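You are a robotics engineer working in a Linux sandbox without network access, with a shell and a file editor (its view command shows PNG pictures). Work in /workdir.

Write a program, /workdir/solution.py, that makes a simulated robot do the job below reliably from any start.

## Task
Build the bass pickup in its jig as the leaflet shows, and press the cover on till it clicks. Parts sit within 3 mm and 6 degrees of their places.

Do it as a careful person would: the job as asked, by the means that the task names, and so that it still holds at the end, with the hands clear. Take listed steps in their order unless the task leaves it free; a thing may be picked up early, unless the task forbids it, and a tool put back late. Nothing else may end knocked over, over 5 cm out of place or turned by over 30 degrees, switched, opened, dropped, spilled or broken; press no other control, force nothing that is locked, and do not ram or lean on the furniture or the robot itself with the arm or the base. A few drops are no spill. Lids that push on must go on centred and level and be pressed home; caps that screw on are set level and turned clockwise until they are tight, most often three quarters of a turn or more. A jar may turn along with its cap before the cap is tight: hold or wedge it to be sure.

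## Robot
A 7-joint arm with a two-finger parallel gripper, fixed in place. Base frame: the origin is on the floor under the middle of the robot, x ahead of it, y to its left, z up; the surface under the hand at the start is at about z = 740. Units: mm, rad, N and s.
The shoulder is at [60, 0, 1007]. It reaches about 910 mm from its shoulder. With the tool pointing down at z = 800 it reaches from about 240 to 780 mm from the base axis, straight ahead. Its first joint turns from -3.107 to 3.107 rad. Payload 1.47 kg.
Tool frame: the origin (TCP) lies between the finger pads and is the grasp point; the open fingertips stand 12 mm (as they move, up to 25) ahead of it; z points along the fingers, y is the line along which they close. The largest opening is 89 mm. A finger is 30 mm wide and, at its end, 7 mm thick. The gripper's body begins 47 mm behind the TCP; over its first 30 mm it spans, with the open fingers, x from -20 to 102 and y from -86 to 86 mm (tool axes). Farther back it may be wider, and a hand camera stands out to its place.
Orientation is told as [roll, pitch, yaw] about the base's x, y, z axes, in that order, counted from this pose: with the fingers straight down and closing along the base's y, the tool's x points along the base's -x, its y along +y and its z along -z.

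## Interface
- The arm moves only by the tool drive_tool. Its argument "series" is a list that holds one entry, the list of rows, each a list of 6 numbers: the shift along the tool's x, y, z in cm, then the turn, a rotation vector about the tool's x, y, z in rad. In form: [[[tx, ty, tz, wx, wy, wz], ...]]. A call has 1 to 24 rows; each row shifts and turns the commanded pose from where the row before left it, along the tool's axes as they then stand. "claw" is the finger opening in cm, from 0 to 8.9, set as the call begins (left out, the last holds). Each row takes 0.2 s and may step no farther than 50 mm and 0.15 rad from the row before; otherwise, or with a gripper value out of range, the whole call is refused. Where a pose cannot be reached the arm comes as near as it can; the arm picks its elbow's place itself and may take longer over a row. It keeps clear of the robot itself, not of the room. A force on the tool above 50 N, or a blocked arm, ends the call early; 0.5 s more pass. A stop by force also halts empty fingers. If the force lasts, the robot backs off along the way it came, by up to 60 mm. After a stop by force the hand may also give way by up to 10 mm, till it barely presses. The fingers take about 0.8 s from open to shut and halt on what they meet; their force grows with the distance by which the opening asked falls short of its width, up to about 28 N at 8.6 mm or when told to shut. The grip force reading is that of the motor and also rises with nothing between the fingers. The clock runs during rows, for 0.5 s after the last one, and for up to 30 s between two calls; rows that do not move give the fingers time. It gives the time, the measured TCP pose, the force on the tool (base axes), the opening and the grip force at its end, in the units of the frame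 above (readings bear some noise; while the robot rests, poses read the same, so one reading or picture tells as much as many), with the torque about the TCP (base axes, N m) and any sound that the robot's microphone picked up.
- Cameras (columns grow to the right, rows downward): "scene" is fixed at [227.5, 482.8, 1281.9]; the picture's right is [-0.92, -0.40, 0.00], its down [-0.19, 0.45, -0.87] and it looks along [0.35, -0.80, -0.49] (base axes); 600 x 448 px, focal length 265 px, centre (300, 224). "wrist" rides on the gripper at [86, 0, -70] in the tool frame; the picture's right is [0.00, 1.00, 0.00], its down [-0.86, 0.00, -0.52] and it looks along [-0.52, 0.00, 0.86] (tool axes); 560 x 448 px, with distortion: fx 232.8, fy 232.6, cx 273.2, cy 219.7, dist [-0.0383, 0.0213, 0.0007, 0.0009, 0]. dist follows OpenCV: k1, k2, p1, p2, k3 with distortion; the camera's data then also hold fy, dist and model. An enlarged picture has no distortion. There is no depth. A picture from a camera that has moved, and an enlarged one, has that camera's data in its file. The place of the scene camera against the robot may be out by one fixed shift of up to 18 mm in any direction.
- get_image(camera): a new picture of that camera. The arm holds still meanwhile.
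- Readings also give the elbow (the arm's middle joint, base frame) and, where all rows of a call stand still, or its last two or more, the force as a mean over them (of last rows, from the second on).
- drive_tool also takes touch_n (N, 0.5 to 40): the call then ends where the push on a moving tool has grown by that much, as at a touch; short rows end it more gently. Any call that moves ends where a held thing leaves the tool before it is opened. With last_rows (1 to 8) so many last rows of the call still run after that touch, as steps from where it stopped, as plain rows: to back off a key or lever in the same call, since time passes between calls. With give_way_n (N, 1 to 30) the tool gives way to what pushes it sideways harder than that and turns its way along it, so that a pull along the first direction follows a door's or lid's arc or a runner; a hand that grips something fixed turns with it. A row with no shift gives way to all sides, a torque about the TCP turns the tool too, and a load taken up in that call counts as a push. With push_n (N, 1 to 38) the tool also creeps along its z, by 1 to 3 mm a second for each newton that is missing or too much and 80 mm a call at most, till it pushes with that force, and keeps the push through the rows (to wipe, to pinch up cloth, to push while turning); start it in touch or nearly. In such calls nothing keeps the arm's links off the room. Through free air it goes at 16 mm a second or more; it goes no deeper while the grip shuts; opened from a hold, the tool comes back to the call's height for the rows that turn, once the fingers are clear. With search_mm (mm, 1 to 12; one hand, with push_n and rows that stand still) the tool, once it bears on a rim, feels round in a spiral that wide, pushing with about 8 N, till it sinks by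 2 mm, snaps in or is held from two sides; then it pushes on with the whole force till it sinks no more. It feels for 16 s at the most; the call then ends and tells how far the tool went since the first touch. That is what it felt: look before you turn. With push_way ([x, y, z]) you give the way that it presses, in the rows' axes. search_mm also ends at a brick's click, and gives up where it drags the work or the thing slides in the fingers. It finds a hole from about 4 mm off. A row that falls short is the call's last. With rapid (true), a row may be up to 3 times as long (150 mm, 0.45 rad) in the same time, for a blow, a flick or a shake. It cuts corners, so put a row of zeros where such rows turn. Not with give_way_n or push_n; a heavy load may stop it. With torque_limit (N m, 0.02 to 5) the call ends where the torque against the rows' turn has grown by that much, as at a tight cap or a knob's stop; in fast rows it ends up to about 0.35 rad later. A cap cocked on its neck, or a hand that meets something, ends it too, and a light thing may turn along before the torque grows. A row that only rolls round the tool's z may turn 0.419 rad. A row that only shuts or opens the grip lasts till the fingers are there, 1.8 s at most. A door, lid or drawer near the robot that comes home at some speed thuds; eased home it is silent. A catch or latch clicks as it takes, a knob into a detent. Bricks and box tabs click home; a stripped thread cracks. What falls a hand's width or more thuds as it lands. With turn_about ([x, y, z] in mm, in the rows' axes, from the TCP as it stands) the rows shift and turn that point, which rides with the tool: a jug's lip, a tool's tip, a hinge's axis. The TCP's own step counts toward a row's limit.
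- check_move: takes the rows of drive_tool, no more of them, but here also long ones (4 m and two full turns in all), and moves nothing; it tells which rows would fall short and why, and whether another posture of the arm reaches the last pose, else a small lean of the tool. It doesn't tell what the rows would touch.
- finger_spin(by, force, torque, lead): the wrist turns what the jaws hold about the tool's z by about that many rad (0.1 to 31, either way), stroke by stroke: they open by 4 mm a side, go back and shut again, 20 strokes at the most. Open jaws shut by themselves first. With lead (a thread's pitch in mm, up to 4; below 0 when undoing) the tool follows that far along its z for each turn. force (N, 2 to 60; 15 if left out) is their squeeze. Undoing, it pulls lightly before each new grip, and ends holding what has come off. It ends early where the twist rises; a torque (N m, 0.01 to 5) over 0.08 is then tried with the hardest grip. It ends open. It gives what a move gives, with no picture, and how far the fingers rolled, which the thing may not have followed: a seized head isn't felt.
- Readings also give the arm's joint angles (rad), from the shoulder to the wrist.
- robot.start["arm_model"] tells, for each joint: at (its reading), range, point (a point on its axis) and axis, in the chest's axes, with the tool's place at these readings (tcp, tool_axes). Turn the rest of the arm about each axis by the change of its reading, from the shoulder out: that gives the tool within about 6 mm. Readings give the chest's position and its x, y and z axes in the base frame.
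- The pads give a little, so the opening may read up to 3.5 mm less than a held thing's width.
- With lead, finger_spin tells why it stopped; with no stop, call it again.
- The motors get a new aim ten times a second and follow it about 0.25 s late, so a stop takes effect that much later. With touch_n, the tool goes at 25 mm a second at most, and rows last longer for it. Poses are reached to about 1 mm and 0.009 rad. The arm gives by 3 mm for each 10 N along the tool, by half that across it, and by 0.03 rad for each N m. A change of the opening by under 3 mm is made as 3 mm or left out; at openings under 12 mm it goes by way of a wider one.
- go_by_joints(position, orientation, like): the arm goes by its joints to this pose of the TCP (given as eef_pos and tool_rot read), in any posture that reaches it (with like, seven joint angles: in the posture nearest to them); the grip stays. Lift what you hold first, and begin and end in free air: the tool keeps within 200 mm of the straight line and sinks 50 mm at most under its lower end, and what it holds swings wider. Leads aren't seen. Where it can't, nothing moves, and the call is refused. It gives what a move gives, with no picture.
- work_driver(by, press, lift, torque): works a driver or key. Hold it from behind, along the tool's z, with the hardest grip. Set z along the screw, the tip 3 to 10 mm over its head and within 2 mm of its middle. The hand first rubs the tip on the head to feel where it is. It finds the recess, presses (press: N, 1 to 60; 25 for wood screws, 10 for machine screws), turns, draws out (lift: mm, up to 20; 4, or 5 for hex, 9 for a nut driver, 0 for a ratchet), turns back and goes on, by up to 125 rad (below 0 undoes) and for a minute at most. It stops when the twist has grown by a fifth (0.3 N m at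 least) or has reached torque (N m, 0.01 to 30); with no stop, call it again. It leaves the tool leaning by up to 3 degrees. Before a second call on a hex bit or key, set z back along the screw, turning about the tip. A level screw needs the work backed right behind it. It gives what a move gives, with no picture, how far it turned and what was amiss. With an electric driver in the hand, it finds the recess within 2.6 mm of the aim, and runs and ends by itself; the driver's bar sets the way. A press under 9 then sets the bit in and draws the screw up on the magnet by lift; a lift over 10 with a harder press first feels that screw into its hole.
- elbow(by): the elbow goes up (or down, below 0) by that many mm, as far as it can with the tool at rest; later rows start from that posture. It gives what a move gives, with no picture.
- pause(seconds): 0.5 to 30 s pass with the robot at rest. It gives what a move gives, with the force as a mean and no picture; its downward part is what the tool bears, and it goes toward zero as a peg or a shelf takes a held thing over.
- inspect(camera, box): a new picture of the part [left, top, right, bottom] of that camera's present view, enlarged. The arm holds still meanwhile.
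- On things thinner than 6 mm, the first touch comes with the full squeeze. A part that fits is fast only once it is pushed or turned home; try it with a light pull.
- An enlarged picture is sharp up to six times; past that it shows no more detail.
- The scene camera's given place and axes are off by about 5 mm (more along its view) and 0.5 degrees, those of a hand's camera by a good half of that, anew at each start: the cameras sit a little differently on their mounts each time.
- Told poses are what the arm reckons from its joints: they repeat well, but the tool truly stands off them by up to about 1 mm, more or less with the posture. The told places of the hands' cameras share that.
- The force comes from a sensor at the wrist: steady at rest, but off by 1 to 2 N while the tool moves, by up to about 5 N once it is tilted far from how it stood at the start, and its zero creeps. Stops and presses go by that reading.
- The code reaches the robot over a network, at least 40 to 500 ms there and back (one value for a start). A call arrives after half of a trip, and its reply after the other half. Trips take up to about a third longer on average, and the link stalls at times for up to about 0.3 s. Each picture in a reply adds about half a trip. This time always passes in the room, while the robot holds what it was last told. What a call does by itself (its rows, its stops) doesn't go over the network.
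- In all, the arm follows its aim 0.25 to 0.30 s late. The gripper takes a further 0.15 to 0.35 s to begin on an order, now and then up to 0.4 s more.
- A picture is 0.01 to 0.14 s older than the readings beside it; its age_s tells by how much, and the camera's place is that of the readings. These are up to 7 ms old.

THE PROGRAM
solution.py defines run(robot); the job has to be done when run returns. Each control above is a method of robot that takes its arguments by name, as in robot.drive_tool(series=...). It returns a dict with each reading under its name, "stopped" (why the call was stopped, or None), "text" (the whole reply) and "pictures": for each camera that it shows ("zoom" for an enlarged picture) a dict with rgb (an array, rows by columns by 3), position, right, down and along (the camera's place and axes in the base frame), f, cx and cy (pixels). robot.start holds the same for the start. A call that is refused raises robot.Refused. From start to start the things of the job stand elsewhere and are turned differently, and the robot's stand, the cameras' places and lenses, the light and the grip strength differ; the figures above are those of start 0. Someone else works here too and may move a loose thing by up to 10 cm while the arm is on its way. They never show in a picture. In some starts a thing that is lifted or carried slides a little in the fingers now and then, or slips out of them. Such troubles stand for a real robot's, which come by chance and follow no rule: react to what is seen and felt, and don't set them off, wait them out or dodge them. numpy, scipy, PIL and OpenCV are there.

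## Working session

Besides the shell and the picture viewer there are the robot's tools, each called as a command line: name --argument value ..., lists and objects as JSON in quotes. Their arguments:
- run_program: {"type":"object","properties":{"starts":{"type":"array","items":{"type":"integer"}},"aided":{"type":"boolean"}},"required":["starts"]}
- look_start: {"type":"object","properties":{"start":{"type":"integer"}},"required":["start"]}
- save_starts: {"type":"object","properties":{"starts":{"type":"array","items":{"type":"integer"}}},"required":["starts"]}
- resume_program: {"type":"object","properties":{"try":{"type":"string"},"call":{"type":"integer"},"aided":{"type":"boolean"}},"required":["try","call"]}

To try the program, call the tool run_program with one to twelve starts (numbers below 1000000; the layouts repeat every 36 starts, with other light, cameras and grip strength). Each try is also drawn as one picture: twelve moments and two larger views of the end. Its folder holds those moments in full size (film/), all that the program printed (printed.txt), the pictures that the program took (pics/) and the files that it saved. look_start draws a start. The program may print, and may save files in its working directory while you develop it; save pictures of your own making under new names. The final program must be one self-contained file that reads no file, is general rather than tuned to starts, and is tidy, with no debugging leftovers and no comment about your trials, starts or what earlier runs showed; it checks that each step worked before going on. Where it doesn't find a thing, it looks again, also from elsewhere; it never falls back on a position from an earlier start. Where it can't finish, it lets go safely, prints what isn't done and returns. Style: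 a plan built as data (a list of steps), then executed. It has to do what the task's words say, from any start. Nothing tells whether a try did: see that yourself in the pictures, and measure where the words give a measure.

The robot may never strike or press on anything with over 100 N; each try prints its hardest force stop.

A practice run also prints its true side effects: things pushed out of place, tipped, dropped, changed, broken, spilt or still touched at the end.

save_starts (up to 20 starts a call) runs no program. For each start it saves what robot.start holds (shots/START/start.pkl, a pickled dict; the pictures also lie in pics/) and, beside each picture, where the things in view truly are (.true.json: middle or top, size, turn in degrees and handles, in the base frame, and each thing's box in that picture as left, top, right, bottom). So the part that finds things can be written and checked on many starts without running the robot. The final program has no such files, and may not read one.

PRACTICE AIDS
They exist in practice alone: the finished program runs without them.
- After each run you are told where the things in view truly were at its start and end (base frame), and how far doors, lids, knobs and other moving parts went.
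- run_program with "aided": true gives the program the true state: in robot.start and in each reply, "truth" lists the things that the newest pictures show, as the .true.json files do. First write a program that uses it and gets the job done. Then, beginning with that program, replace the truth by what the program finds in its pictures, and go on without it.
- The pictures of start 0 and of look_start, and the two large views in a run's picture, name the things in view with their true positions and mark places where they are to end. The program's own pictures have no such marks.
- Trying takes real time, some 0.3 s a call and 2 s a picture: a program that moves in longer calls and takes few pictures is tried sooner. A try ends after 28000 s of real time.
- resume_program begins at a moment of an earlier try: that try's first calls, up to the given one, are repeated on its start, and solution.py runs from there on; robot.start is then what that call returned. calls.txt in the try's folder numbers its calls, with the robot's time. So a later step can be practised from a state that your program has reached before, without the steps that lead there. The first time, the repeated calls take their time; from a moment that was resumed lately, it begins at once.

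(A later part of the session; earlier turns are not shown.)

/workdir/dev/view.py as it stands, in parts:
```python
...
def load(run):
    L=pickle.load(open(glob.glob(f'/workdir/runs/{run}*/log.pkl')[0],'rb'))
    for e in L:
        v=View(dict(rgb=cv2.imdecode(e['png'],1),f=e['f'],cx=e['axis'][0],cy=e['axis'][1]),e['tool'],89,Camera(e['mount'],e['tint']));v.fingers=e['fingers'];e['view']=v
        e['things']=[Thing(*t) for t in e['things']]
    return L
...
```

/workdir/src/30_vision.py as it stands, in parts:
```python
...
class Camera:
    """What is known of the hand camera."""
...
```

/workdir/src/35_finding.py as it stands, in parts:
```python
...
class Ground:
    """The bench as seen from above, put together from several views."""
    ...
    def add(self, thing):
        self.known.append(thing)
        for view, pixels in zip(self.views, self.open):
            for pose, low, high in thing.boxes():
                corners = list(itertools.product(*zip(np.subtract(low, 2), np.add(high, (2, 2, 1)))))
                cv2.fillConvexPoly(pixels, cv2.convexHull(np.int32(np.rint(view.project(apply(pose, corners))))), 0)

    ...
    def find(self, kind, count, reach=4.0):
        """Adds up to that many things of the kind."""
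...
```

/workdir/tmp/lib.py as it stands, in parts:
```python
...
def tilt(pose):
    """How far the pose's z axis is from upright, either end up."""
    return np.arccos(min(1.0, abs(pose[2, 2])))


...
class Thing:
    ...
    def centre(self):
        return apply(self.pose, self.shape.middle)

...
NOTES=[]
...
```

```bash
cd /workdir && cat src/40_hand.py src/50_calibration.py src/55_survey.py; cat dev/hooks.py dev/mech1.py dev/collect.py dev/tools.py dev/view.py dev/build.sh dev/sub.py
```

```text
# ---------------------------------------------------------------- the arm

TRAVEL = BENCH + 115.0      # at this height the TCP and what it holds pass over everything on the bench


class Hand:
    """The arm with its gripper and its camera."""

    def __init__(self, robot):
        self.robot = robot
        self.rise = 0.0         # added to the told height, so that the bench is felt at BENCH
        self.read(robot.start)
        picture = robot.start["pictures"]["wrist"]
        self.told_mount = inverse(self.pose) @ camera_pose(picture)
        self.camera = Camera(self.told_mount)
        self.focus, self.axis = picture["f"], np.array([picture["cx"], picture["cy"]])
        self.picture_size = np.array(picture["rgb"].shape[1::-1])

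    def read(self, reply):
        self.reply, self.opening = reply, reply["opening"]
        turn = Rotation.from_euler("xyz", reply["tool_rot"]).as_rotvec()
        self.pose = frame(reply["eef_pos"] + self.rise * UP, turn) @ FINGERS_DOWN
        self.force = np.array(reply.get("mean force", reply["wrist_force"]))

    @property
    def place(self):
        return self.pose[:3, 3]

    def drive(self, rows, **options):
        """Runs the rows and tells why they were cut short, if they were."""
        for first in range(0, len(rows), 24):
            self.read(self.robot.drive_tool(series=[np.array(rows[first:first + 24]).tolist()], **options))
            if self.reply["stopped"]:
                break
        return self.reply["stopped"]

    def rows_through(self, goals, stride):
        """Rows along straight lines, turning the way round that the last joint allows."""
        wound = np.pi - self.reply["joint angles"][6]
        twists = [wound + (twist(self.pose) - wound + np.pi) % (2 * np.pi) - np.pi, *map(twist, goals)]
        corners = [np.r_[pose[:3, 3], turn + bearing(pose[:3, 3]), yaw_and_lean(pose)[1]]
                   for pose, turn in zip([self.pose, *goals], twists)]
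        poses = [self.pose]
        for a, b in zip(corners, corners[1:]):
            count = int(max(np.linalg.norm((b - a)[:3]) / stride, (abs(b - a)[3] + np.linalg.norm((b - a)[4:])) / 0.14)) + 1
            poses += [tool_pose(p[:3], p[3], p[4:]) for p in np.linspace(a, b, count + 1)[1:]]
        return [np.r_[move[:3, 3] / 10, turn_of(move)] for move in (inverse(a) @ b for a, b in zip(poses, poses[1:]))]

    def go(self, *goals, stride=40.0, **options):
        """Moves through free air and checks that it has arrived."""
        for _ in range(3):
            stopped = self.drive([*self.rows_through(goals, stride), np.zeros(6)], **options)
            if stopped:
                raise Trouble(f"the arm was stopped: {stopped}")
            miss = inverse(goals[-1]) @ self.pose
            if np.linalg.norm(miss[:3, 3]) < 2.0 and np.linalg.norm(turn_of(miss)) < 0.02:
                return
            goals = goals[-1:]
        raise Trouble("the arm does not get there")

    def travel(self, goal, **options):
        """Up, across and down."""
        stops = []
        if np.linalg.norm((goal - self.pose)[:2]) > 8:
            stops = [shifted(pose, (TRAVEL - pose[2, 3]) * UP) for pose in (self.pose, goal) if pose[2, 3] < TRAVEL - 5]
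        self.go(*stops, goal, **options)

    def shift(self, by, stride=10.0, **options):
        """Shifts the commanded pose, which keeps a fine setting as it is."""
        count = int(np.linalg.norm(by) / stride) + 1
        return self.drive([np.r_[by @ self.pose[:3, :3] / count / 10, 0, 0, 0]] * count + [np.zeros(6)], **options)

    def touch(self, by, force=3.0):
        """Creeps on until it touches something, and tells whether it did."""
        return bool(self.shift(by, stride=max(1.5, np.linalg.norm(by) / 22), touch_n=force))

    def grip(self, opening):
        self.drive([np.zeros(6)] * 2, claw=np.clip(opening, 0, 89) / 10)

    def picture(self, centre, width):
        """An enlarged picture about that pixel."""
        half = self.picture_size / self.picture_size[0] * np.clip(width, 94, self.picture_size[0]) / 2
        centre = np.clip(centre, half, self.picture_size - half)
        box = np.rint([*(centre - half), *(centre + half)]).astype(int).tolist()
        return View(self.robot.inspect(camera="wrist", box=box)["pictures"]["zoom"], self.pose, self.opening, self.camera)

    def look(self, points, margin=8.0):
        """An enlarged picture that shows the points with a margin (mm) around them."""
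        local = apply(inverse(self.pose @ self.camera.mount), points)
        pixels = self.axis + self.focus * local[:, :2] / local[:, 2:]
        extent = np.ptp(pixels, axis=0) + 2 * margin * self.focus / local[:, 2].mean()
        return self.picture((pixels.min(0) + pixels.max(0)) / 2, (extent / self.picture_size).max() * self.picture_size[0])


# ---------------------------------------------------------------- the camera's true seat

def calibrate(hand, jig):
    """Looks at the jig from several sides to find out how the camera sits on the gripper."""
    corners = np.array([(x, y, JIG_FLOOR) for x, y in grid((-60, 60), (-35, 35))])
    sights = []
    for yaw, back, side, height in ((0.5, 0, 0, 75), (1.0, 0, 0, 75), (1.5, 0, 0, 75),
                                    (0.5, 50, 40, 170), (0.5, -30, -50, 120)):
        hand.travel(tool_pose(jig.centre + height * UP, yaw * np.pi) @ frame((back, side, 0)))
        view = hand.look(jig.skin(), 15)
        guesses = variations(jig.pose, jig.pose, x=span(18, 2), y=span(18, 2), z=span(15, 3), rz=span(0.03, 0.03))
        pose, share = best_fit(jig.shape, guesses, view, ANYHOW, 2.0)
        note("calibration", view, [Thing("jig", pose)], share)
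        if share > 0.7:
            sights.append((view, view.project(apply(pose, corners))))
    if len(sights) < 4:
        raise Trouble("the jig is not plain enough to set the camera by")

    def trial(change):
        hand.camera.mount = hand.told_mount @ frame(change[:3], change[3:6] / 200)
        return jig.pose @ frame((*change[6:8], 0), (0, 0, change[8] / 60))

    def misses(change):
        places = apply(trial(change), corners)
        return np.concatenate([0.02 * change[:6], *((view.project(places) - pixels).ravel() / view.scale(jig.centre)
                                                    for view, pixels in sights)])

    result = least_squares(misses, np.zeros(9), loss="soft_l1", f_scale=0.3)
    jig.pose = trial(result.x)
    print("calibration", result.x.round(2), np.abs(result.fun[6:]).reshape(-1, 8).max(1).round(2))


def feel_height(hand, jig):
    """Touches the jig's floor, so that heights as seen and as felt agree."""
    floor = apply(jig.pose, JIG_FLOOR * UP)
    hand.travel(tool_pose(floor + (fingertip(0) + 8) * UP, np.pi / 2), claw=0)
    if not hand.touch(-16 * UP):
        raise Trouble("the jig is not as high as it looks")
    hand.rise = floor[2] + fingertip(0) - hand.place[2]
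    hand.camera.mount = shifted(hand.camera.mount, hand.rise * UP)
    print("rise", hand.rise)
    hand.shift(40 * UP)


# ---------------------------------------------------------------- the bench

def overview(hand):
    """Pictures of the whole bench from above, every part of it from two sides."""
    stops = [(450, y) for y in (-330, -110, 110, 330)] + [(630, 310), (690, 110), (690, -110), (630, -310)]
    views = []
    for yaw, way in ((np.pi / 2, 1), (1.5 * np.pi, -1)):
        for x, y in stops[::way]:
            hand.travel(tool_pose((x, y, BENCH + 260), yaw), stride=48)
            views.append(hand.picture(np.array([hand.axis[0] - 30 * way * (x > 500), 0]), 280))
            note("overview", views[-1])
    hand.camera.bench_tint = np.median([view.tint()[::8, ::8] for view in views], (0, 1, 2))
    return views


# ================================================================ dev hooks
import pickle, time as _time
np.set_printoptions(precision=2, suppress=True, linewidth=170)
LOG = []
TRUTH = {}
KINDS = {'pickup base plate': 'plate', 'ceramic bar magnet': 'magnet', 'wound bass coil': 'coil', 'steel pole piece': 'pole',
         'bass pickup cover': 'cover', 'plate rest': 'rest', 'pole piece stand': 'stand'}
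def show(T): return f"{T[:3,3]} yaw {np.degrees(heading(T)):.1f} tilt {np.degrees(tilt(T)):.1f}"
def note(tag, view, things=(), share=None):
    LOG.append(dict(tag=tag, png=cv2.imencode('.png', view.rgb)[1], f=view.focus, axis=view.axis, tool=view.tool, mount=view.camera.mount,
                    tint=view.camera.bench_tint, fingers=view.fingers, things=[(t.kind, t.pose.copy()) for t in things], share=share))
def dump(**more): pickle.dump(LOG, open('log.pkl', 'wb')); pickle.dump(dict(truth=list(TRUTH.values()), **more), open('more.pkl', 'wb'))
class Spy:
    def __init__(self, robot):
        self.robot, self.start, self.Refused, self.truth, self.calls = robot, robot.start, robot.Refused, robot.start.get('truth'), 0
    def __getattr__(self, name):
        def call(**kw):
            self.calls += 1
            o = getattr(self.robot, name)(**kw)
            if o.get('truth'):
                self.truth = o['truth']
                for t in o['truth']: TRUTH[(t['name'], tuple(t['centre']))] = t
            return o
        return call
def from_truth(t):
    k = KINDS[t['name']]
    return Thing(k, frame((*t['centre'][:2], t['foot_top_z'][0]), np.radians(t['yaw']) * UP))
def say(h, tag):
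    print(f"[{h.robot.calls}] {tag}: {h.place} ypr {np.array(h.reply['tool_rot'])*1000} F {h.force} open {h.opening} | {str(h.reply['stopped'])[:60]}", {k:v for k,v in h.reply.items() if 'sound' in k or 'heard' in k})
def measure(h, t, reach=3, slack=LEVEL, boxes=(), tag='look'):
    v = h.look(t.skin(), 8)
    g = variations(t.pose, t.pose, x=span(reach, .7), y=span(reach, .7), rz=span(0 if t.shape.round else .03, .015))
    t.pose, s = best_fit(t.shape, g, [v], slack, 0.8, boxes)
    note(tag, v, [t], s); print(' ', tag, t.kind, show(t.pose), round(s, 2))
    return v
def settle(h, goal):
    for i in range(2):
        e = inverse(h.pose) @ goal
        print('   settle', (goal - h.pose)[:3, 3], turn_of(e) * 1000)
        if np.abs(e[:2, 3]).max() < .25 and np.abs(turn_of(e)).max() < .005: break
        h.drive([np.r_[e[:3, 3] / 10, turn_of(e)], np.zeros(6)])
def pick(h, t, depth, extra=10):
    L, W, H = t.shape.size
    z = BENCH + H - depth + fingertip(W)
    c = [tool_pose((*t.pose[:2, 3], z), heading(t.pose) + k * np.pi) for k in (0, 1)]
    if t.shape.round: c = [tool_pose((*t.pose[:2, 3], z), np.pi / 2)]
    g = min(c, key=lambda g: (not in_reach(g), abs(twist(g) - 2)))
    h.travel(shifted(g, 45 * UP), claw=(W + extra) / 10)
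    measure(h, t)
    yaw = yaw_and_lean(g)[0]
    if not t.shape.round: yaw += (heading(t.pose) - yaw + np.pi / 2) % np.pi - np.pi / 2
    g = tool_pose((*t.pose[:2, 3], z), yaw)
    h.go(shifted(g, 25 * UP))
    h.touch(g[:3, 3] - h.place); say(h, 'down')
    h.grip(0); say(h, 'grip')
    hold = inverse(h.pose) @ t.pose
    hold[1, 3] = 0
    hold[:3, :3] = FINGERS_DOWN[:3, :3]
    h.shift(40 * UP); say(h, 'lift')
    if h.opening < W - 2: raise Trouble('missed')
    return hold
def put(h, t, hold, goal, hover, others=(), drop=0):
    h.travel(shifted(goal, hover * UP) @ inverse(hold), stride=25)
    t.pose = h.pose @ hold
    v = h.look(np.vstack([t.skin(), apply(goal, t.shape.skin)]), 10)
    p, s = fit(t.shape, t.pose, [v], (3, .3, .5, .01, .03, .01), 1.5, axes=h.pose)
    hold2 = inverse(v.tool) @ p
    print('  hold', hold[:3, 3], '->', hold2[:3, 3], turn_of(inverse(hold) @ hold2) * 1000, round(s, 2))
    t.pose = p; shown = [t]
    for o in others:
        p, s = fit(o.shape, o.pose, [v], LEVEL, 1., boxes=t.boxes())
        print('  target', o.kind, (p - o.pose)[:3, 3], turn_of(inverse(o.pose) @ p) * 1000, round(s, 2)); shown.append(Thing(o.kind, p))
    note('hover', v, shown)
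    aim = goal @ inverse(hold2)
    h.go(shifted(aim, hover * UP))
    h.touch((aim[2, 3] - h.place[2] + (drop or -2)) * UP); say(h, 'touch')
    print('  left', h.place - aim[:3, 3])
    if h.place[2] - aim[2, 3] > drop + (2 if drop else 0.8):
        h.drive([np.zeros(6)] * 2, push_n=8, search_mm=2); say(h, 'search')
        print('  left', h.place - aim[:3, 3])
    h.grip(t.shape.size[1] + 8); say(h, 'let go')
    h.shift(45 * UP); say(h, 'up')
    t.pose = goal
    measure(h, t, 1.5, ANYHOW if not t.shape.round else (2, 2, 2, .02, .02, .02), tag='placed')
    if t.kind != 'cover' and np.abs((t.pose - goal)[:3, 3]).max() > 3: raise Trouble('misplaced')
    print('  against goal', (t.pose - goal)[:3, 3], turn_of(inverse(goal) @ t.pose) * 1000)
def run(robot):
    robot = Spy(robot); h = Hand(robot)
    try:
        T = {}
        for x, y in ((450, -200), (450, 150), (620, 150), (620, -200)):
            h.travel(tool_pose((x, y, 1000), np.pi / 2)); h.picture(np.array([273, 150]), 560)
            for t in robot.truth:
                if t['name'] in KINDS: T[(t['name'], tuple(t['centre']))] = from_truth(t)
        P = {k: [t for t in T.values() if t.kind == k] for k in SHAPES}
        print({k: len(v) for k, v in P.items()})
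        jig = Thing('jig', frame(P['rest'][0].pose[:3, 3] + (64, 159, 0), np.pi / 2 * UP))
        feel_height(h, jig); calibrate(h, jig); print('jig', show(jig.pose))
        plate, magnet, cover = P['plate'][0], P['magnet'][0], P['cover'][0]
        put(h, plate, pick(h, plate, 6, 7), jig.pose @ frame(JIG_FLOOR * UP), 10, [jig])
        base = frame((*plate.pose[:2, 3], BENCH + JIG_FLOOR), heading(plate.pose) * UP); plate.pose = base
        put(h, magnet, pick(h, magnet, 5.7), base @ frame(RECESS_FLOOR * UP), 10, [plate])
        for c, side in zip(P['coil'], (-1, 1)):
            put(h, c, pick(h, c, 7), base @ frame((0, side * ROW, COLLAR_TOP)), 16, [plate], drop=5.5 if side > 0 else 0)
        for p, (side, x) in zip(P['pole'], grid((-1, 1), HOLES)):
            put(h, p, pick(h, p, 9.5), base @ frame((x, side * ROW, PLATE_TOP)), 25, [P['coil'][side > 0]], drop=5)
        hold = pick(h, cover, 12)
        put(h, cover, hold, base @ frame(PLATE_TOP * UP), 28, P['coil'])
        h.grip(38); h.go(tool_pose(base[:3, 3] + (26 + 8 + fingertip(38)) * UP, np.pi / 2))
        h.touch(-10 * UP); say(h, 'on cover')
        for f in (10, 20, 30):
            h.drive([np.zeros(6)] * 6, push_n=f); say(h, f'push {f}'); print(h.reply['text'][-200:])
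        h.shift(50 * UP); h.grip(80); measure(h, cover, 1.5, ANYHOW)
    finally:
        dump()
def run(robot):
    robot = Spy(robot); h = Hand(robot); jig = None
    try:
        V = overview(h)
        jig = next(Ground(V).guesses('jig', 1))
        calibrate(h, jig); feel_height(h, jig)
    finally:
        dump(mount=h.camera.mount, tint=h.camera.bench_tint, jig=jig and jig.pose)
import sys,glob,pickle
sys.path.insert(0,'/workdir')
import numpy as np, cv2
np.set_printoptions(precision=2,suppress=True,linewidth=170)
_src="".join(open(f).read() for f in sorted(glob.glob("/workdir/src/*.py")))+"\nNOTES=[]\ndef note(tag,view,things=(),share=None): NOTES.append((tag,view,[Thing(t.kind,t.pose.copy()) for t in things],share))\n"
open('/workdir/tmp/lib.py','w').write(_src)
sys.path.insert(0,'/workdir/tmp')
from lib import *
def overlay(view,things,k=1.5,boxes=()):
    im=cv2.resize(view.rgb,None,fx=k,fy=k,interpolation=cv2.INTER_CUBIC)[:,:,::-1].copy()
    for t in things:
        P,u,n,sh=(a[0] for a in view.outline(t.shape,t.pose[None]))
        sh&=~view.hidden(P,[*view.fingers,*boxes])
        for p in u[sh]: cv2.circle(im,tuple(int(x) for x in((p+.5)*k-.5)*8),7,(255,255,0),-1,cv2.LINE_AA,3)
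    return im
def sheet(ims,cols=3,out='/workdir/tmp/a.png'):
    h=max(i.shape[0] for i in ims);w=max(i.shape[1] for i in ims);M=np.zeros((h*((len(ims)+cols-1)//cols),w*cols,3),np.uint8)
    for k,i in enumerate(ims): M[k//cols*h:k//cols*h+i.shape[0],k%cols*w:k%cols*w+i.shape[1]]=i
    cv2.imwrite(out,M)
def label(im,s): cv2.putText(im,s,(4,16),0,.5,(0,255,255),1,cv2.LINE_AA);return im
def show(T): return f"{T[:3,3]} yaw {np.degrees(heading(T)):.1f} tilt {np.degrees(tilt(T)):.1f}"
import sys; sys.path.insert(0,'/workdir')
from dev.tools import *
def load(run):
    L=pickle.load(open(glob.glob(f'/workdir/runs/{run}*/log.pkl')[0],'rb'))
    for e in L:
        v=View(dict(rgb=cv2.imdecode(e['png'],1),f=e['f'],cx=e['axis'][0],cy=e['axis'][1]),e['tool'],89,Camera(e['mount'],e['tint']));v.fingers=e['fingers'];e['view']=v
        e['things']=[Thing(*t) for t in e['things']]
    return L
if __name__=='__main__':
    L=load(sys.argv[1])
    if len(sys.argv)==2:
        print(' | '.join(f"{i} {e['tag']} {e['things'][0].kind if e['things'] else ''} {'' if e['share'] is None else round(e['share'],2)}" for i,e in enumerate(L)))
    else:
        idx=[]
        for a in sys.argv[2].split(','):
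            idx+=list(range(int(a.split('-')[0]),min(len(L),int(a.split('-')[-1])+1)))
        k=float(sys.argv[3]) if len(sys.argv)>3 else 1.0; plain=len(sys.argv)>4
        sheet([label(overlay(L[i]['view'],[] if plain else L[i]['things'],k),f"{i} {L[i]['tag']} {'' if L[i]['share'] is None else round(L[i]['share'],2)}") for i in idx],min(len(idx),max(1,int(3.2/k))))
#!/bin/bash
cd /workdir; cat src/*.py dev/hooks.py "$@" > solution.py; python3 -m py_compile solution.py && wc -l solution.py
def sub(f,a,b,n=1):
    s=open(f).read(); assert a in s,(f,a); assert n==0 or s.count(a)==n,(f,a,s.count(a)); open(f,'w').write(s.replace(a,b))
```

View /workdir/start0/pics/000_scene.png

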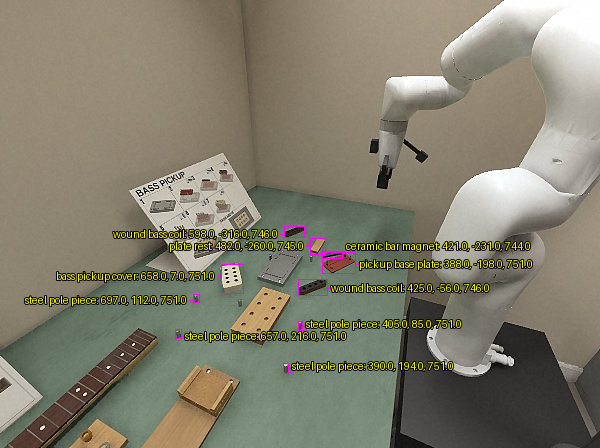

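```bash
cd /workdir && cat layouts.py && ls runs/014_start9 runs/013_start6 && tail -5 runs/014_start9/calls.txt && cat runs/014_start9/printed.txt | tail -20; python3 dev/view.py 014_start29 0-15 0.7; python3 - <<'E'
import pickle
m=pickle.load(open('/workdir/runs/014_start29/more.pkl','rb'))
for t in m['truth']: print(t)
E
```

```text
import json,pickle,numpy as np,cv2
def things(i):
    out=[]
    for cam in ('scene','wrist'):
        for t in json.load(open(f'shots/{i}/pics/000_{cam}.true.json'))['things']:
            if not any(t['name']==o['name'] and t['centre']==o['centre'] for o in out): out.append(t)
    return out
if __name__=='__main__':
  M=np.zeros((6*300,6*330,3),np.uint8)
  col={'pickup base plate':(0,0,255),'ceramic bar magnet':(160,160,160),'wound bass coil':(0,120,255),'steel pole piece':(255,255,255),'bass pickup cover':(180,255,255),'plate rest':(60,160,200),'pole piece stand':(60,160,200)}
  for i in range(36):
    T=things(i); s=pickle.load(open(f'shots/{i}/start.pkl','rb'))
    im=np.full((300,330,3),(40,60,40),np.uint8)
    f=lambda P:(int(165-(P[1]+50)*0.36),int(295-(P[0]-200)*0.42))
    for t in T:
        a=np.radians(t['yaw']);R=np.array([[np.cos(a),-np.sin(a)],[np.sin(a),np.cos(a)]])
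        pts=np.array([f(np.array(t['centre'][:2])+R@(np.array(t['size'][:2])*k/2)) for k in ([1,1],[1,-1],[-1,-1],[-1,1])])
        cv2.polylines(im,[pts],True,col.get(t['name'],(255,0,255)),1)
    cv2.putText(im,str(i),(3,15),0,0.5,(255,255,0))
    M[(i//6)*300:(i//6)*300+298,(i%6)*330:(i%6)*330+328]=im[:298,:328]
    P=np.array([t['centre'] for t in T if t['name'] in list(col)[:5]])
    print(i,'n poles',sum(t['name']=='steel pole piece' for t in T),'x',P[:,0].min(),P[:,0].max(),'y',P[:,1].min(),P[:,1].max(),'rmax',np.hypot(P[:,0],P[:,1]).max().round(),[(t['name'][:18],t['tilt'],t['centre'][2]) for t in T if t['tilt']],[t['centre'][:2] for t in T if t['name']=='plate rest'],[t['centre'][:2] for t in T if t['name']=='pole piece stand'],s['eef_pos'],s['joint angles'][6])
  cv2.imwrite('tmp/layouts.png',M)
runs/013_start6:
calls.txt
film
film.png
log.pkl
pics
printed.txt
solution.py

runs/014_start9:
calls.txt
film
film.png
log.pkl
more.pkl
pics
printed.txt
solution.py
13 15.2 s drive_tool
14 15.2 s inspect
15 17.1 s drive_tool
16 17.9 s drive_tool
17 18.7 s drive_tool
Traceback (most recent call last):
  File "solution.py", line 807, in run
    V = overview(h)
  File "solution.py", line 770, in overview
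    hand.travel(tool_pose((x, y, BENCH + 260), yaw), stride=48)
    ~~~~~~~~~~~^^^^^^^^^^^^^^^^^^^^^^^^^^^^^^^^^^^^^^^^^^^^^^^^
  File "solution.py", line 689, in travel
    self.go(*stops, goal, **options)
    ~~~~~~~^^^^^^^^^^^^^^^^^^^^^^^^^
  File "solution.py", line 682, in go
    raise Trouble("the arm does not get there")
<run_path>.Trouble: the arm does not get there
{'name': 'pickup base plate', 'centre': [453.0, -79.0, 751.0], 'size': [100.0, 54.0, 22.0], 'yaw': 120.0, 'tilt': 0, 'foot_top_z': [740.0, 761.0]}
{'name': 'ceramic bar magnet', 'centre': [707.0, 175.0, 744.0], 'size': [72.0, 12.0, 8.0], 'yaw': 141.0, 'tilt': 0, 'foot_top_z': [740.0, 748.0]}
{'name': 'wound bass coil', 'centre': [782.0, -237.0, 746.0], 'size': [90.0, 22.0, 13.0], 'yaw': -55.0, 'tilt': 0, 'foot_top_z': [740.0, 753.0]}
{'name': 'wound bass coil', 'centre': [568.0, -320.0, 746.0], 'size': [90.0, 22.0, 13.0], 'yaw': 65.0, 'tilt': 0, 'foot_top_z': [740.0, 753.0]}
{'name': 'steel pole piece', 'centre': [745.0, 241.0, 751.0], 'size': [10.0, 10.0, 23.0], 'yaw': -146.0, 'tilt': 0, 'foot_top_z': [740.0, 763.0]}
{'name': 'steel pole piece', 'centre': [781.0, 133.0, 751.0], 'size': [10.0, 10.0, 23.0], 'yaw': 90.0, 'tilt': 0, 'foot_top_z': [740.0, 763.0]}
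{'name': 'steel pole piece', 'centre': [687.0, 73.0, 751.0], 'size': [10.0, 10.0, 23.0], 'yaw': 104.0, 'tilt': 0, 'foot_top_z': [740.0, 763.0]}
{'name': 'steel pole piece', 'centre': [689.0, 187.0, 759.0], 'size': [10.0, 10.0, 23.0], 'yaw': 18.0, 'tilt': 0, 'foot_top_z': [748.0, 771.0]}
{'name': 'steel pole piece', 'centre': [751.0, 118.0, 751.0], 'size': [10.0, 10.0, 23.0], 'yaw': -101.0, 'tilt': 0, 'foot_top_z': [740.0, 763.0]}
{'name': 'steel pole piece', 'centre': [717.0, 115.0, 751.0], 'size': [10.0, 10.0, 23.0], 'yaw': 15.0, 'tilt': 0, 'foot_top_z': [740.0, 763.0]}
{'name': 'steel pole piece', 'centre': [668.0, 254.0, 751.0], 'size': [10.0, 10.0, 23.0], 'yaw': 54.0, 'tilt': 0, 'foot_top_z': [740.0, 763.0]}
{'name': 'bass pickup cover', 'centre': [777.0, 36.0, 751.0], 'size': [98.0, 52.0, 22.0], 'yaw': -12.0, 'tilt': 0, 'foot_top_z': [740.0, 762.0]}
{'name': 'plate rest', 'centre': [582.0, -210.0, 745.0], 'size': [80.0, 28.0, 10.0], 'yaw': -90.0, 'tilt': 0, 'foot_top_z': [740.0, 750.0]}
{'name': 'pole piece stand', 'centre': [607.0, 135.0, 748.0], 'size': [152.0, 84.0, 17.0], 'yaw': -90.0, 'tilt': 0, 'foot_top_z': [740.0, 757.0]}
{'name': 'steel pole piece', 'centre': [541.0, -24.0, 751.0], 'size': [10.0, 10.0, 23.0], 'yaw': 91.0, 'tilt': 0, 'foot_top_z': [740.0, 763.0]}
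{'name': 'tuner washer', 'centre': [696.0, 520.0, 761.0], 'size': [16.0, 16.0, 2.0], 'yaw': -90.0, 'tilt': 0, 'foot_top_z': [760.0, 762.0]}
{'name': 'tuner washer', 'centre': [696.0, 560.0, 761.0], 'size': [16.0, 16.0, 2.0], 'yaw': -90.0, 'tilt': 0, 'foot_top_z': [760.0, 762.0]}
{'name': 'brass tuner nut', 'centre': [738.0, 560.0, 763.0], 'size': [13.0, 15.0, 6.0], 'yaw': -90.0, 'tilt': 0, 'foot_top_z': [760.0, 766.0]}
{'name': 'pickup leaflet', 'centre': [976.0, -78.0, 873.0], 'size': [420.0, 193.0, 265.0], 'yaw': -92.0, 'tilt': 0, 'foot_top_z': [740.0, 1005.0]}
```

View /workdir/tmp/a.png

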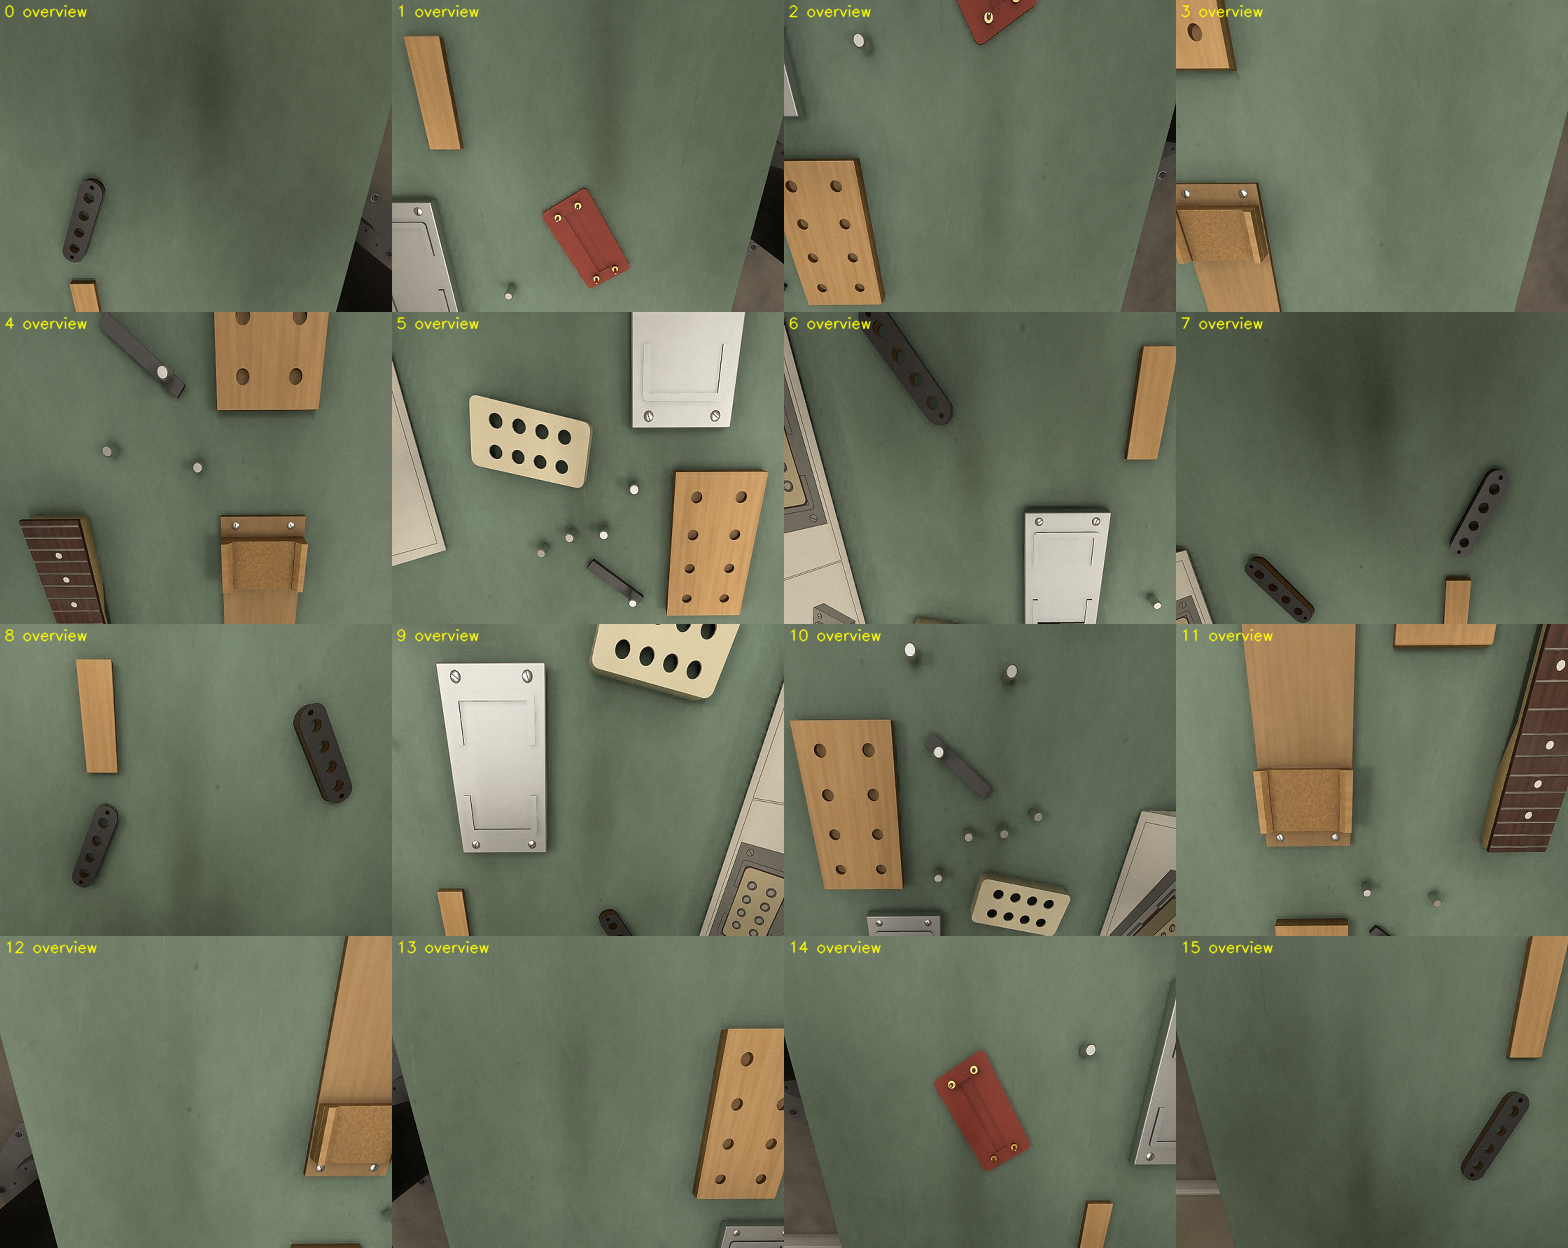

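```bash
cd /workdir && cat > dev/evalfind.py <<'E'
import sys,time; sys.path.insert(0,'/workdir')
from dev.tools import *
from dev.view import load
KINDS = {'pickup base plate': 'plate', 'ceramic bar magnet': 'magnet', 'wound bass coil': 'coil', 'steel pole piece': 'pole','bass pickup cover': 'cover', 'plate rest': 'rest', 'pole piece stand': 'stand'}
def data(s,run='014'):
    L=load(f'{run}_start{s}/'); m=pickle.load(open(f'/workdir/runs/{run}_start{s}/more.pkl','rb'))
    cam=Camera(m['mount'],m['tint']); V=[e['view'] for e in L if e['tag']=='overview'][:16]
    for v in V: v.camera=cam
    return V,Thing('jig',m['jig']),[t for t in m['truth'] if t['name'] in KINDS]
def err(t,T):
    c=[q for q in T if KINDS[q['name']]==t.kind]
    if not c: return 'none'
    q=min(c,key=lambda q:np.linalg.norm(t.centre[:2]-q['centre'][:2]))
    return f"{np.linalg.norm(t.centre[:2]-q['centre'][:2]):.0f}"+(f"/t{q['tilt']}:{np.degrees(tilt(t.pose)):.0f}" if q['tilt'] or tilt(t.pose)>.03 else '')
if __name__=='__main__':
  for s in sys.argv[1:]:
    V,jig,T=data(s); t0=time.time(); NOTES.clear()
    G=Ground(V); G.add(jig)
    for kind,n in (('stand',1),('cover',1),('plate',1),('rest',1),('coil',2),('magnet',1),('pole',8)):
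        G.find(kind,n)
    print(s,f'{time.time()-t0:.0f}s',' | '.join(f"{n[2][0].kind[:3]} {n[0].replace('guess ','')} s{n[3]:.2f} e{err(n[2][0],T)}" for n in NOTES))
E
python3 dev/evalfind.py 10 12 19 21 24 25 26 29 31 34 35
```

```text
Traceback (most recent call last):
  File "/workdir/dev/evalfind.py", line 17, in <module>
    V,jig,T=data(s); t0=time.time(); NOTES.clear()
            ~~~~^^^
  File "/workdir/dev/evalfind.py", line 6, in data
    L=load(f'{run}_start{s}/'); m=pickle.load(open(f'/workdir/runs/{run}_start{s}/more.pkl','rb'))
  File "/workdir/dev/view.py", line 4, in load
    L=pickle.load(open(glob.glob(f'/workdir/runs/{run}*/log.pkl')[0],'rb'))
                       ~~~~~~~~~~~~~~~~~~~~~~~~~~~~~~~~~~~~~~~~~~^^^
IndexError: list index out of range
```

```bash
cd /workdir && python3 - <<'E'
from dev.sub import sub
sub('dev/view.py',"glob.glob(f'/workdir/runs/{run}*/log.pkl')[0]","(glob.glob(f'/workdir/runs/{run}/log.pkl') or glob.glob(f'/workdir/runs/{run}*/log.pkl'))[0]")
sub('dev/evalfind.py',"load(f'{run}_start{s}/')","load(f'{run}_start{s}')")
E
python3 dev/evalfind.py 10 12 19 21 24 25 26 29 31 34 35
```

```text
10 18s sta 0.89 s0.82 e0 | cov 0.83 s0.95 e1 | pla 0.87 s0.72 e1/t5:0 | res 0.96 s0.99 e1 | coi 0.80 s0.95 e1 | coi 0.76 s0.95 e1 | mag 0.73 s0.68 e5 | mag 0.71 s0.65 e16 | mag 0.69 s0.74 e2 | pol 1.00 s0.77 e1 | pol 1.00 s0.66 e1 | pol 0.99 s0.65 e1 | pol 0.97 s0.79 e1 | pol 0.97 s0.61 e2 | pol 0.97 s0.62 e2 | pol 0.97 s0.73 e1 | pol 0.91 s0.64 e1 | pol 0.78 s0.00 e259 | pol 0.76 s0.46 e164 | pol 0.75 s0.01 e295 | pol 0.73 s0.14 e385 | pol 0.73 s0.11 e423
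12 14s sta 0.91 s0.94 e2 | cov 0.92 s0.92 e2 | pla 0.90 s0.90 e1 | res 0.98 s0.99 e1 | coi 0.81 s0.92 e1 | coi 0.78 s0.92 e1 | mag 0.95 s0.90 e1 | pol 1.00 s0.74 e0 | pol 0.99 s0.76 e2 | pol 0.98 s0.59 e1 | pol 0.98 s0.64 e1 | pol 0.97 s0.73 e1 | pol 0.96 s0.76 e1 | pol 0.91 s0.80 e2 | pol 0.89 s0.65 e5/t27:0 | pol 0.67 s0.61 e124 | pol 0.67 s0.46 e230 | pol 0.67 s0.30 e191 | pol 0.65 s0.36 e326 | pol 0.65 s0.39 e232
19 17s sta 0.90 s0.96 e2 | cov 0.86 s0.88 e1 | pla 0.91 s0.92 e1 | res 0.97 s0.99 e1 | coi 0.83 s0.85 e1 | coi 0.82 s0.84 e0 | mag 0.93 s0.89 e1 | pol 1.00 s0.69 e0 | pol 1.00 s0.74 e2 | pol 1.00 s0.75 e1 | pol 1.00 s0.59 e1 | pol 1.00 s0.74 e1 | pol 0.98 s0.61 e1 | pol 0.98 s0.70 e1 | pol 0.89 s0.16 e341/t90:0 | pol 0.89 s0.50 e13/t90:0 | pol 0.88 s0.17 e250 | pol 0.88 s0.15 e206 | pol 0.88 s0.13 e336 | pol 0.85 s0.46 e8/t90:0
21 14s sta 0.91 s0.92 e0 | cov 0.85 s0.89 e1 | pla 0.92 s0.87 e1 | res 0.98 s0.97 e1 | coi 0.84 s0.89 e2 | coi 0.78 s0.89 e3 | mag 1.00 s0.93 e1 | pol 1.00 s0.70 e2 | pol 1.00 s0.74 e0 | pol 1.00 s0.62 e2 | pol 1.00 s0.62 e1 | pol 0.99 s0.69 e2 | pol 0.98 s0.74 e2 | pol 0.95 s0.67 e1 | pol 0.68 s0.31 e277 | pol 0.67 s0.07 e250 | pol 0.66 s0.40 e284 | pol 0.65 s0.45 e228 | pol 0.61 s0.32 e318 | pol 0.58 s0.47 e193
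24 15s sta 0.88 s0.94 e1 | cov 0.87 s0.95 e1 | pla 0.86 s0.60 e2/t9:0 | pla 0.53 s0.25 e23/t9:0 | pla 0.48 s0.25 e26/t9:0 | pla anyhow s0.87 e1/t9:9 | res 0.91 s0.98 e1 | coi 0.84 s0.95 e1 | coi 0.80 s0.94 e0 | mag 0.98 s0.99 e1 | pol 1.00 s0.69 e1 | pol 1.00 s0.84 e1 | pol 1.00 s0.85 e1 | pol 1.00 s0.70 e0 | pol 1.00 s0.78 e0 | pol 0.99 s0.76 e1 | pol 0.99 s0.70 e1 | pol 0.97 s0.82 e1 | pol 0.85 s0.00 e424 | pol 0.83 s0.36 e316 | pol 0.79 s0.32 e156 | pol 0.76 s0.07 e537 | pol 0.75 s0.27 e364
25 13s sta 0.94 s0.96 e1 | cov 0.91 s0.97 e0 | pla 0.90 s0.93 e0 | res 0.99 s1.00 e0 | coi 0.83 s0.97 e1 | coi 0.82 s0.94 e1 | mag 0.97 s0.97 e1 | pol 1.00 s0.77 e1 | pol 1.00 s0.74 e1 | pol 1.00 s0.58 e1 | pol 0.99 s0.79 e1 | pol 0.98 s0.76 e0 | pol 0.95 s0.79 e1 | pol 0.94 s0.77 e0 | pol 0.94 s0.66 e5/t30:0 | pol 0.68 s0.49 e177 | pol 0.67 s0.54 e326 | pol 0.65 s0.35 e393 | pol 0.65 s0.50 e321 | pol 0.64 s0.57 e137
26 14s sta 0.93 s0.95 e1 | cov 0.85 s0.93 e1 | pla 0.91 s0.88 e1 | res 0.97 s0.99 e1 | coi 0.84 s0.92 e1 | coi 0.78 s0.90 e1 | mag 0.98 s0.98 e1 | pol 1.00 s0.78 e1 | pol 1.00 s0.69 e1 | pol 1.00 s0.60 e1 | pol 1.00 s0.71 e1 | pol 1.00 s0.72 e1 | pol 0.97 s0.59 e1 | pol 0.96 s0.67 e1 | pol 0.71 s0.50 e252 | pol 0.70 s0.39 e223 | pol 0.70 s0.56 e288 | pol 0.68 s0.52 e241 | pol 0.65 s0.29 e246 | pol 0.65 s0.52 e187
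29 12s sta 0.93 s0.91 e1 | cov 0.86 s0.97 e0 | pla 0.94 s0.93 e0 | res 0.97 s0.99 e1 | coi 0.82 s0.94 e1 | coi 0.78 s0.95 e0 | mag 0.93 s0.94 e1 | pol 1.00 s0.70 e1 | pol 1.00 s0.66 e2 | pol 1.00 s0.72 e1 | pol 1.00 s0.63 e0 | pol 1.00 s0.54 e1 | pol 0.98 s0.66 e1 | pol 0.98 s0.68 e1 | pol 0.78 s0.32 e400 | pol 0.78 s0.47 e149 | pol 0.76 s0.02 e518 | pol 0.73 s0.15 e422 | pol 0.72 s0.08 e472 | pol 0.71 s0.10 e481
31 12s sta 0.88 s0.92 e0 | cov 0.83 s0.90 e1 | pla 0.90 s0.90 e1 | res 0.96 s0.97 e1 | coi 0.76 s0.89 e2 | coi 0.70 s0.88 e2 | mag 0.98 s0.91 e1 | pol 1.00 s0.74 e2 | pol 1.00 s0.62 e1 | pol 1.00 s0.71 e1 | pol 1.00 s0.75 e2 | pol 0.99 s0.70 e1 | pol 0.98 s0.70 e1 | pol 0.96 s0.74 e2 | pol 0.93 s0.58 e1 | pol 0.85 s0.25 e190 | pol 0.78 s0.16 e396 | pol 0.75 s0.42 e243 | pol 0.75 s0.23 e178 | pol 0.73 s0.11 e258
34 12s sta 0.91 s0.97 e2 | cov 0.92 s0.91 e1 | pla 0.96 s0.90 e1 | res 0.96 s0.98 e2 | coi 0.81 s0.92 e1 | coi 0.76 s0.91 e2 | mag 0.96 s0.96 e1 | pol 1.00 s0.66 e1 | pol 1.00 s0.58 e2 | pol 1.00 s0.50 e2 | pol 1.00 s0.78 e2 | pol 1.00 s0.66 e2 | pol 1.00 s0.68 e1 | pol 0.99 s0.76 e1 | pol 0.98 s0.81 e0 | pol 0.82 s0.27 e222 | pol 0.81 s0.01 e183 | pol 0.75 s0.22 e129 | pol 0.74 s0.25 e227 | pol 0.74 s0.02 e379
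35 22s sta 0.90 s0.91 e1 | cov 0.90 s0.93 e1 | pla 0.71 s0.54 e4/t15:0 | pla 0.40 s0.23 e23/t15:0 | pla 0.39 s0.19 e25/t15:0 | pla anyhow s0.96 e3/t15:15 | res 0.55 s0.57 e570 | res 0.55 s0.60 e598 | res 0.45 s0.50 e570 | res 0.44 s0.50 e571 | res 0.43 s0.32 e584 | res 0.42 s0.34 e584 | res anyhow s0.80 e608/t0:89 | coi 0.85 s0.92 e1 | coi 0.79 s0.89 e1 | mag 0.99 s0.82 e1 | pol 1.00 s0.74 e0 | pol 1.00 s0.74 e1 | pol 1.00 s0.76 e0 | pol 1.00 s0.72 e0 | pol 1.00 s0.62 e1 | pol 1.00 s0.64 e1 | pol 1.00 s0.56 e0 | pol 1.00 s0.72 e1 | pol 0.89 s0.45 e345 | pol 0.76 s0.07 e127 | pol 0.75 s0.48 e154 | pol 0.73 s0.49 e188 | pol 0.73 s0.19 e286
```

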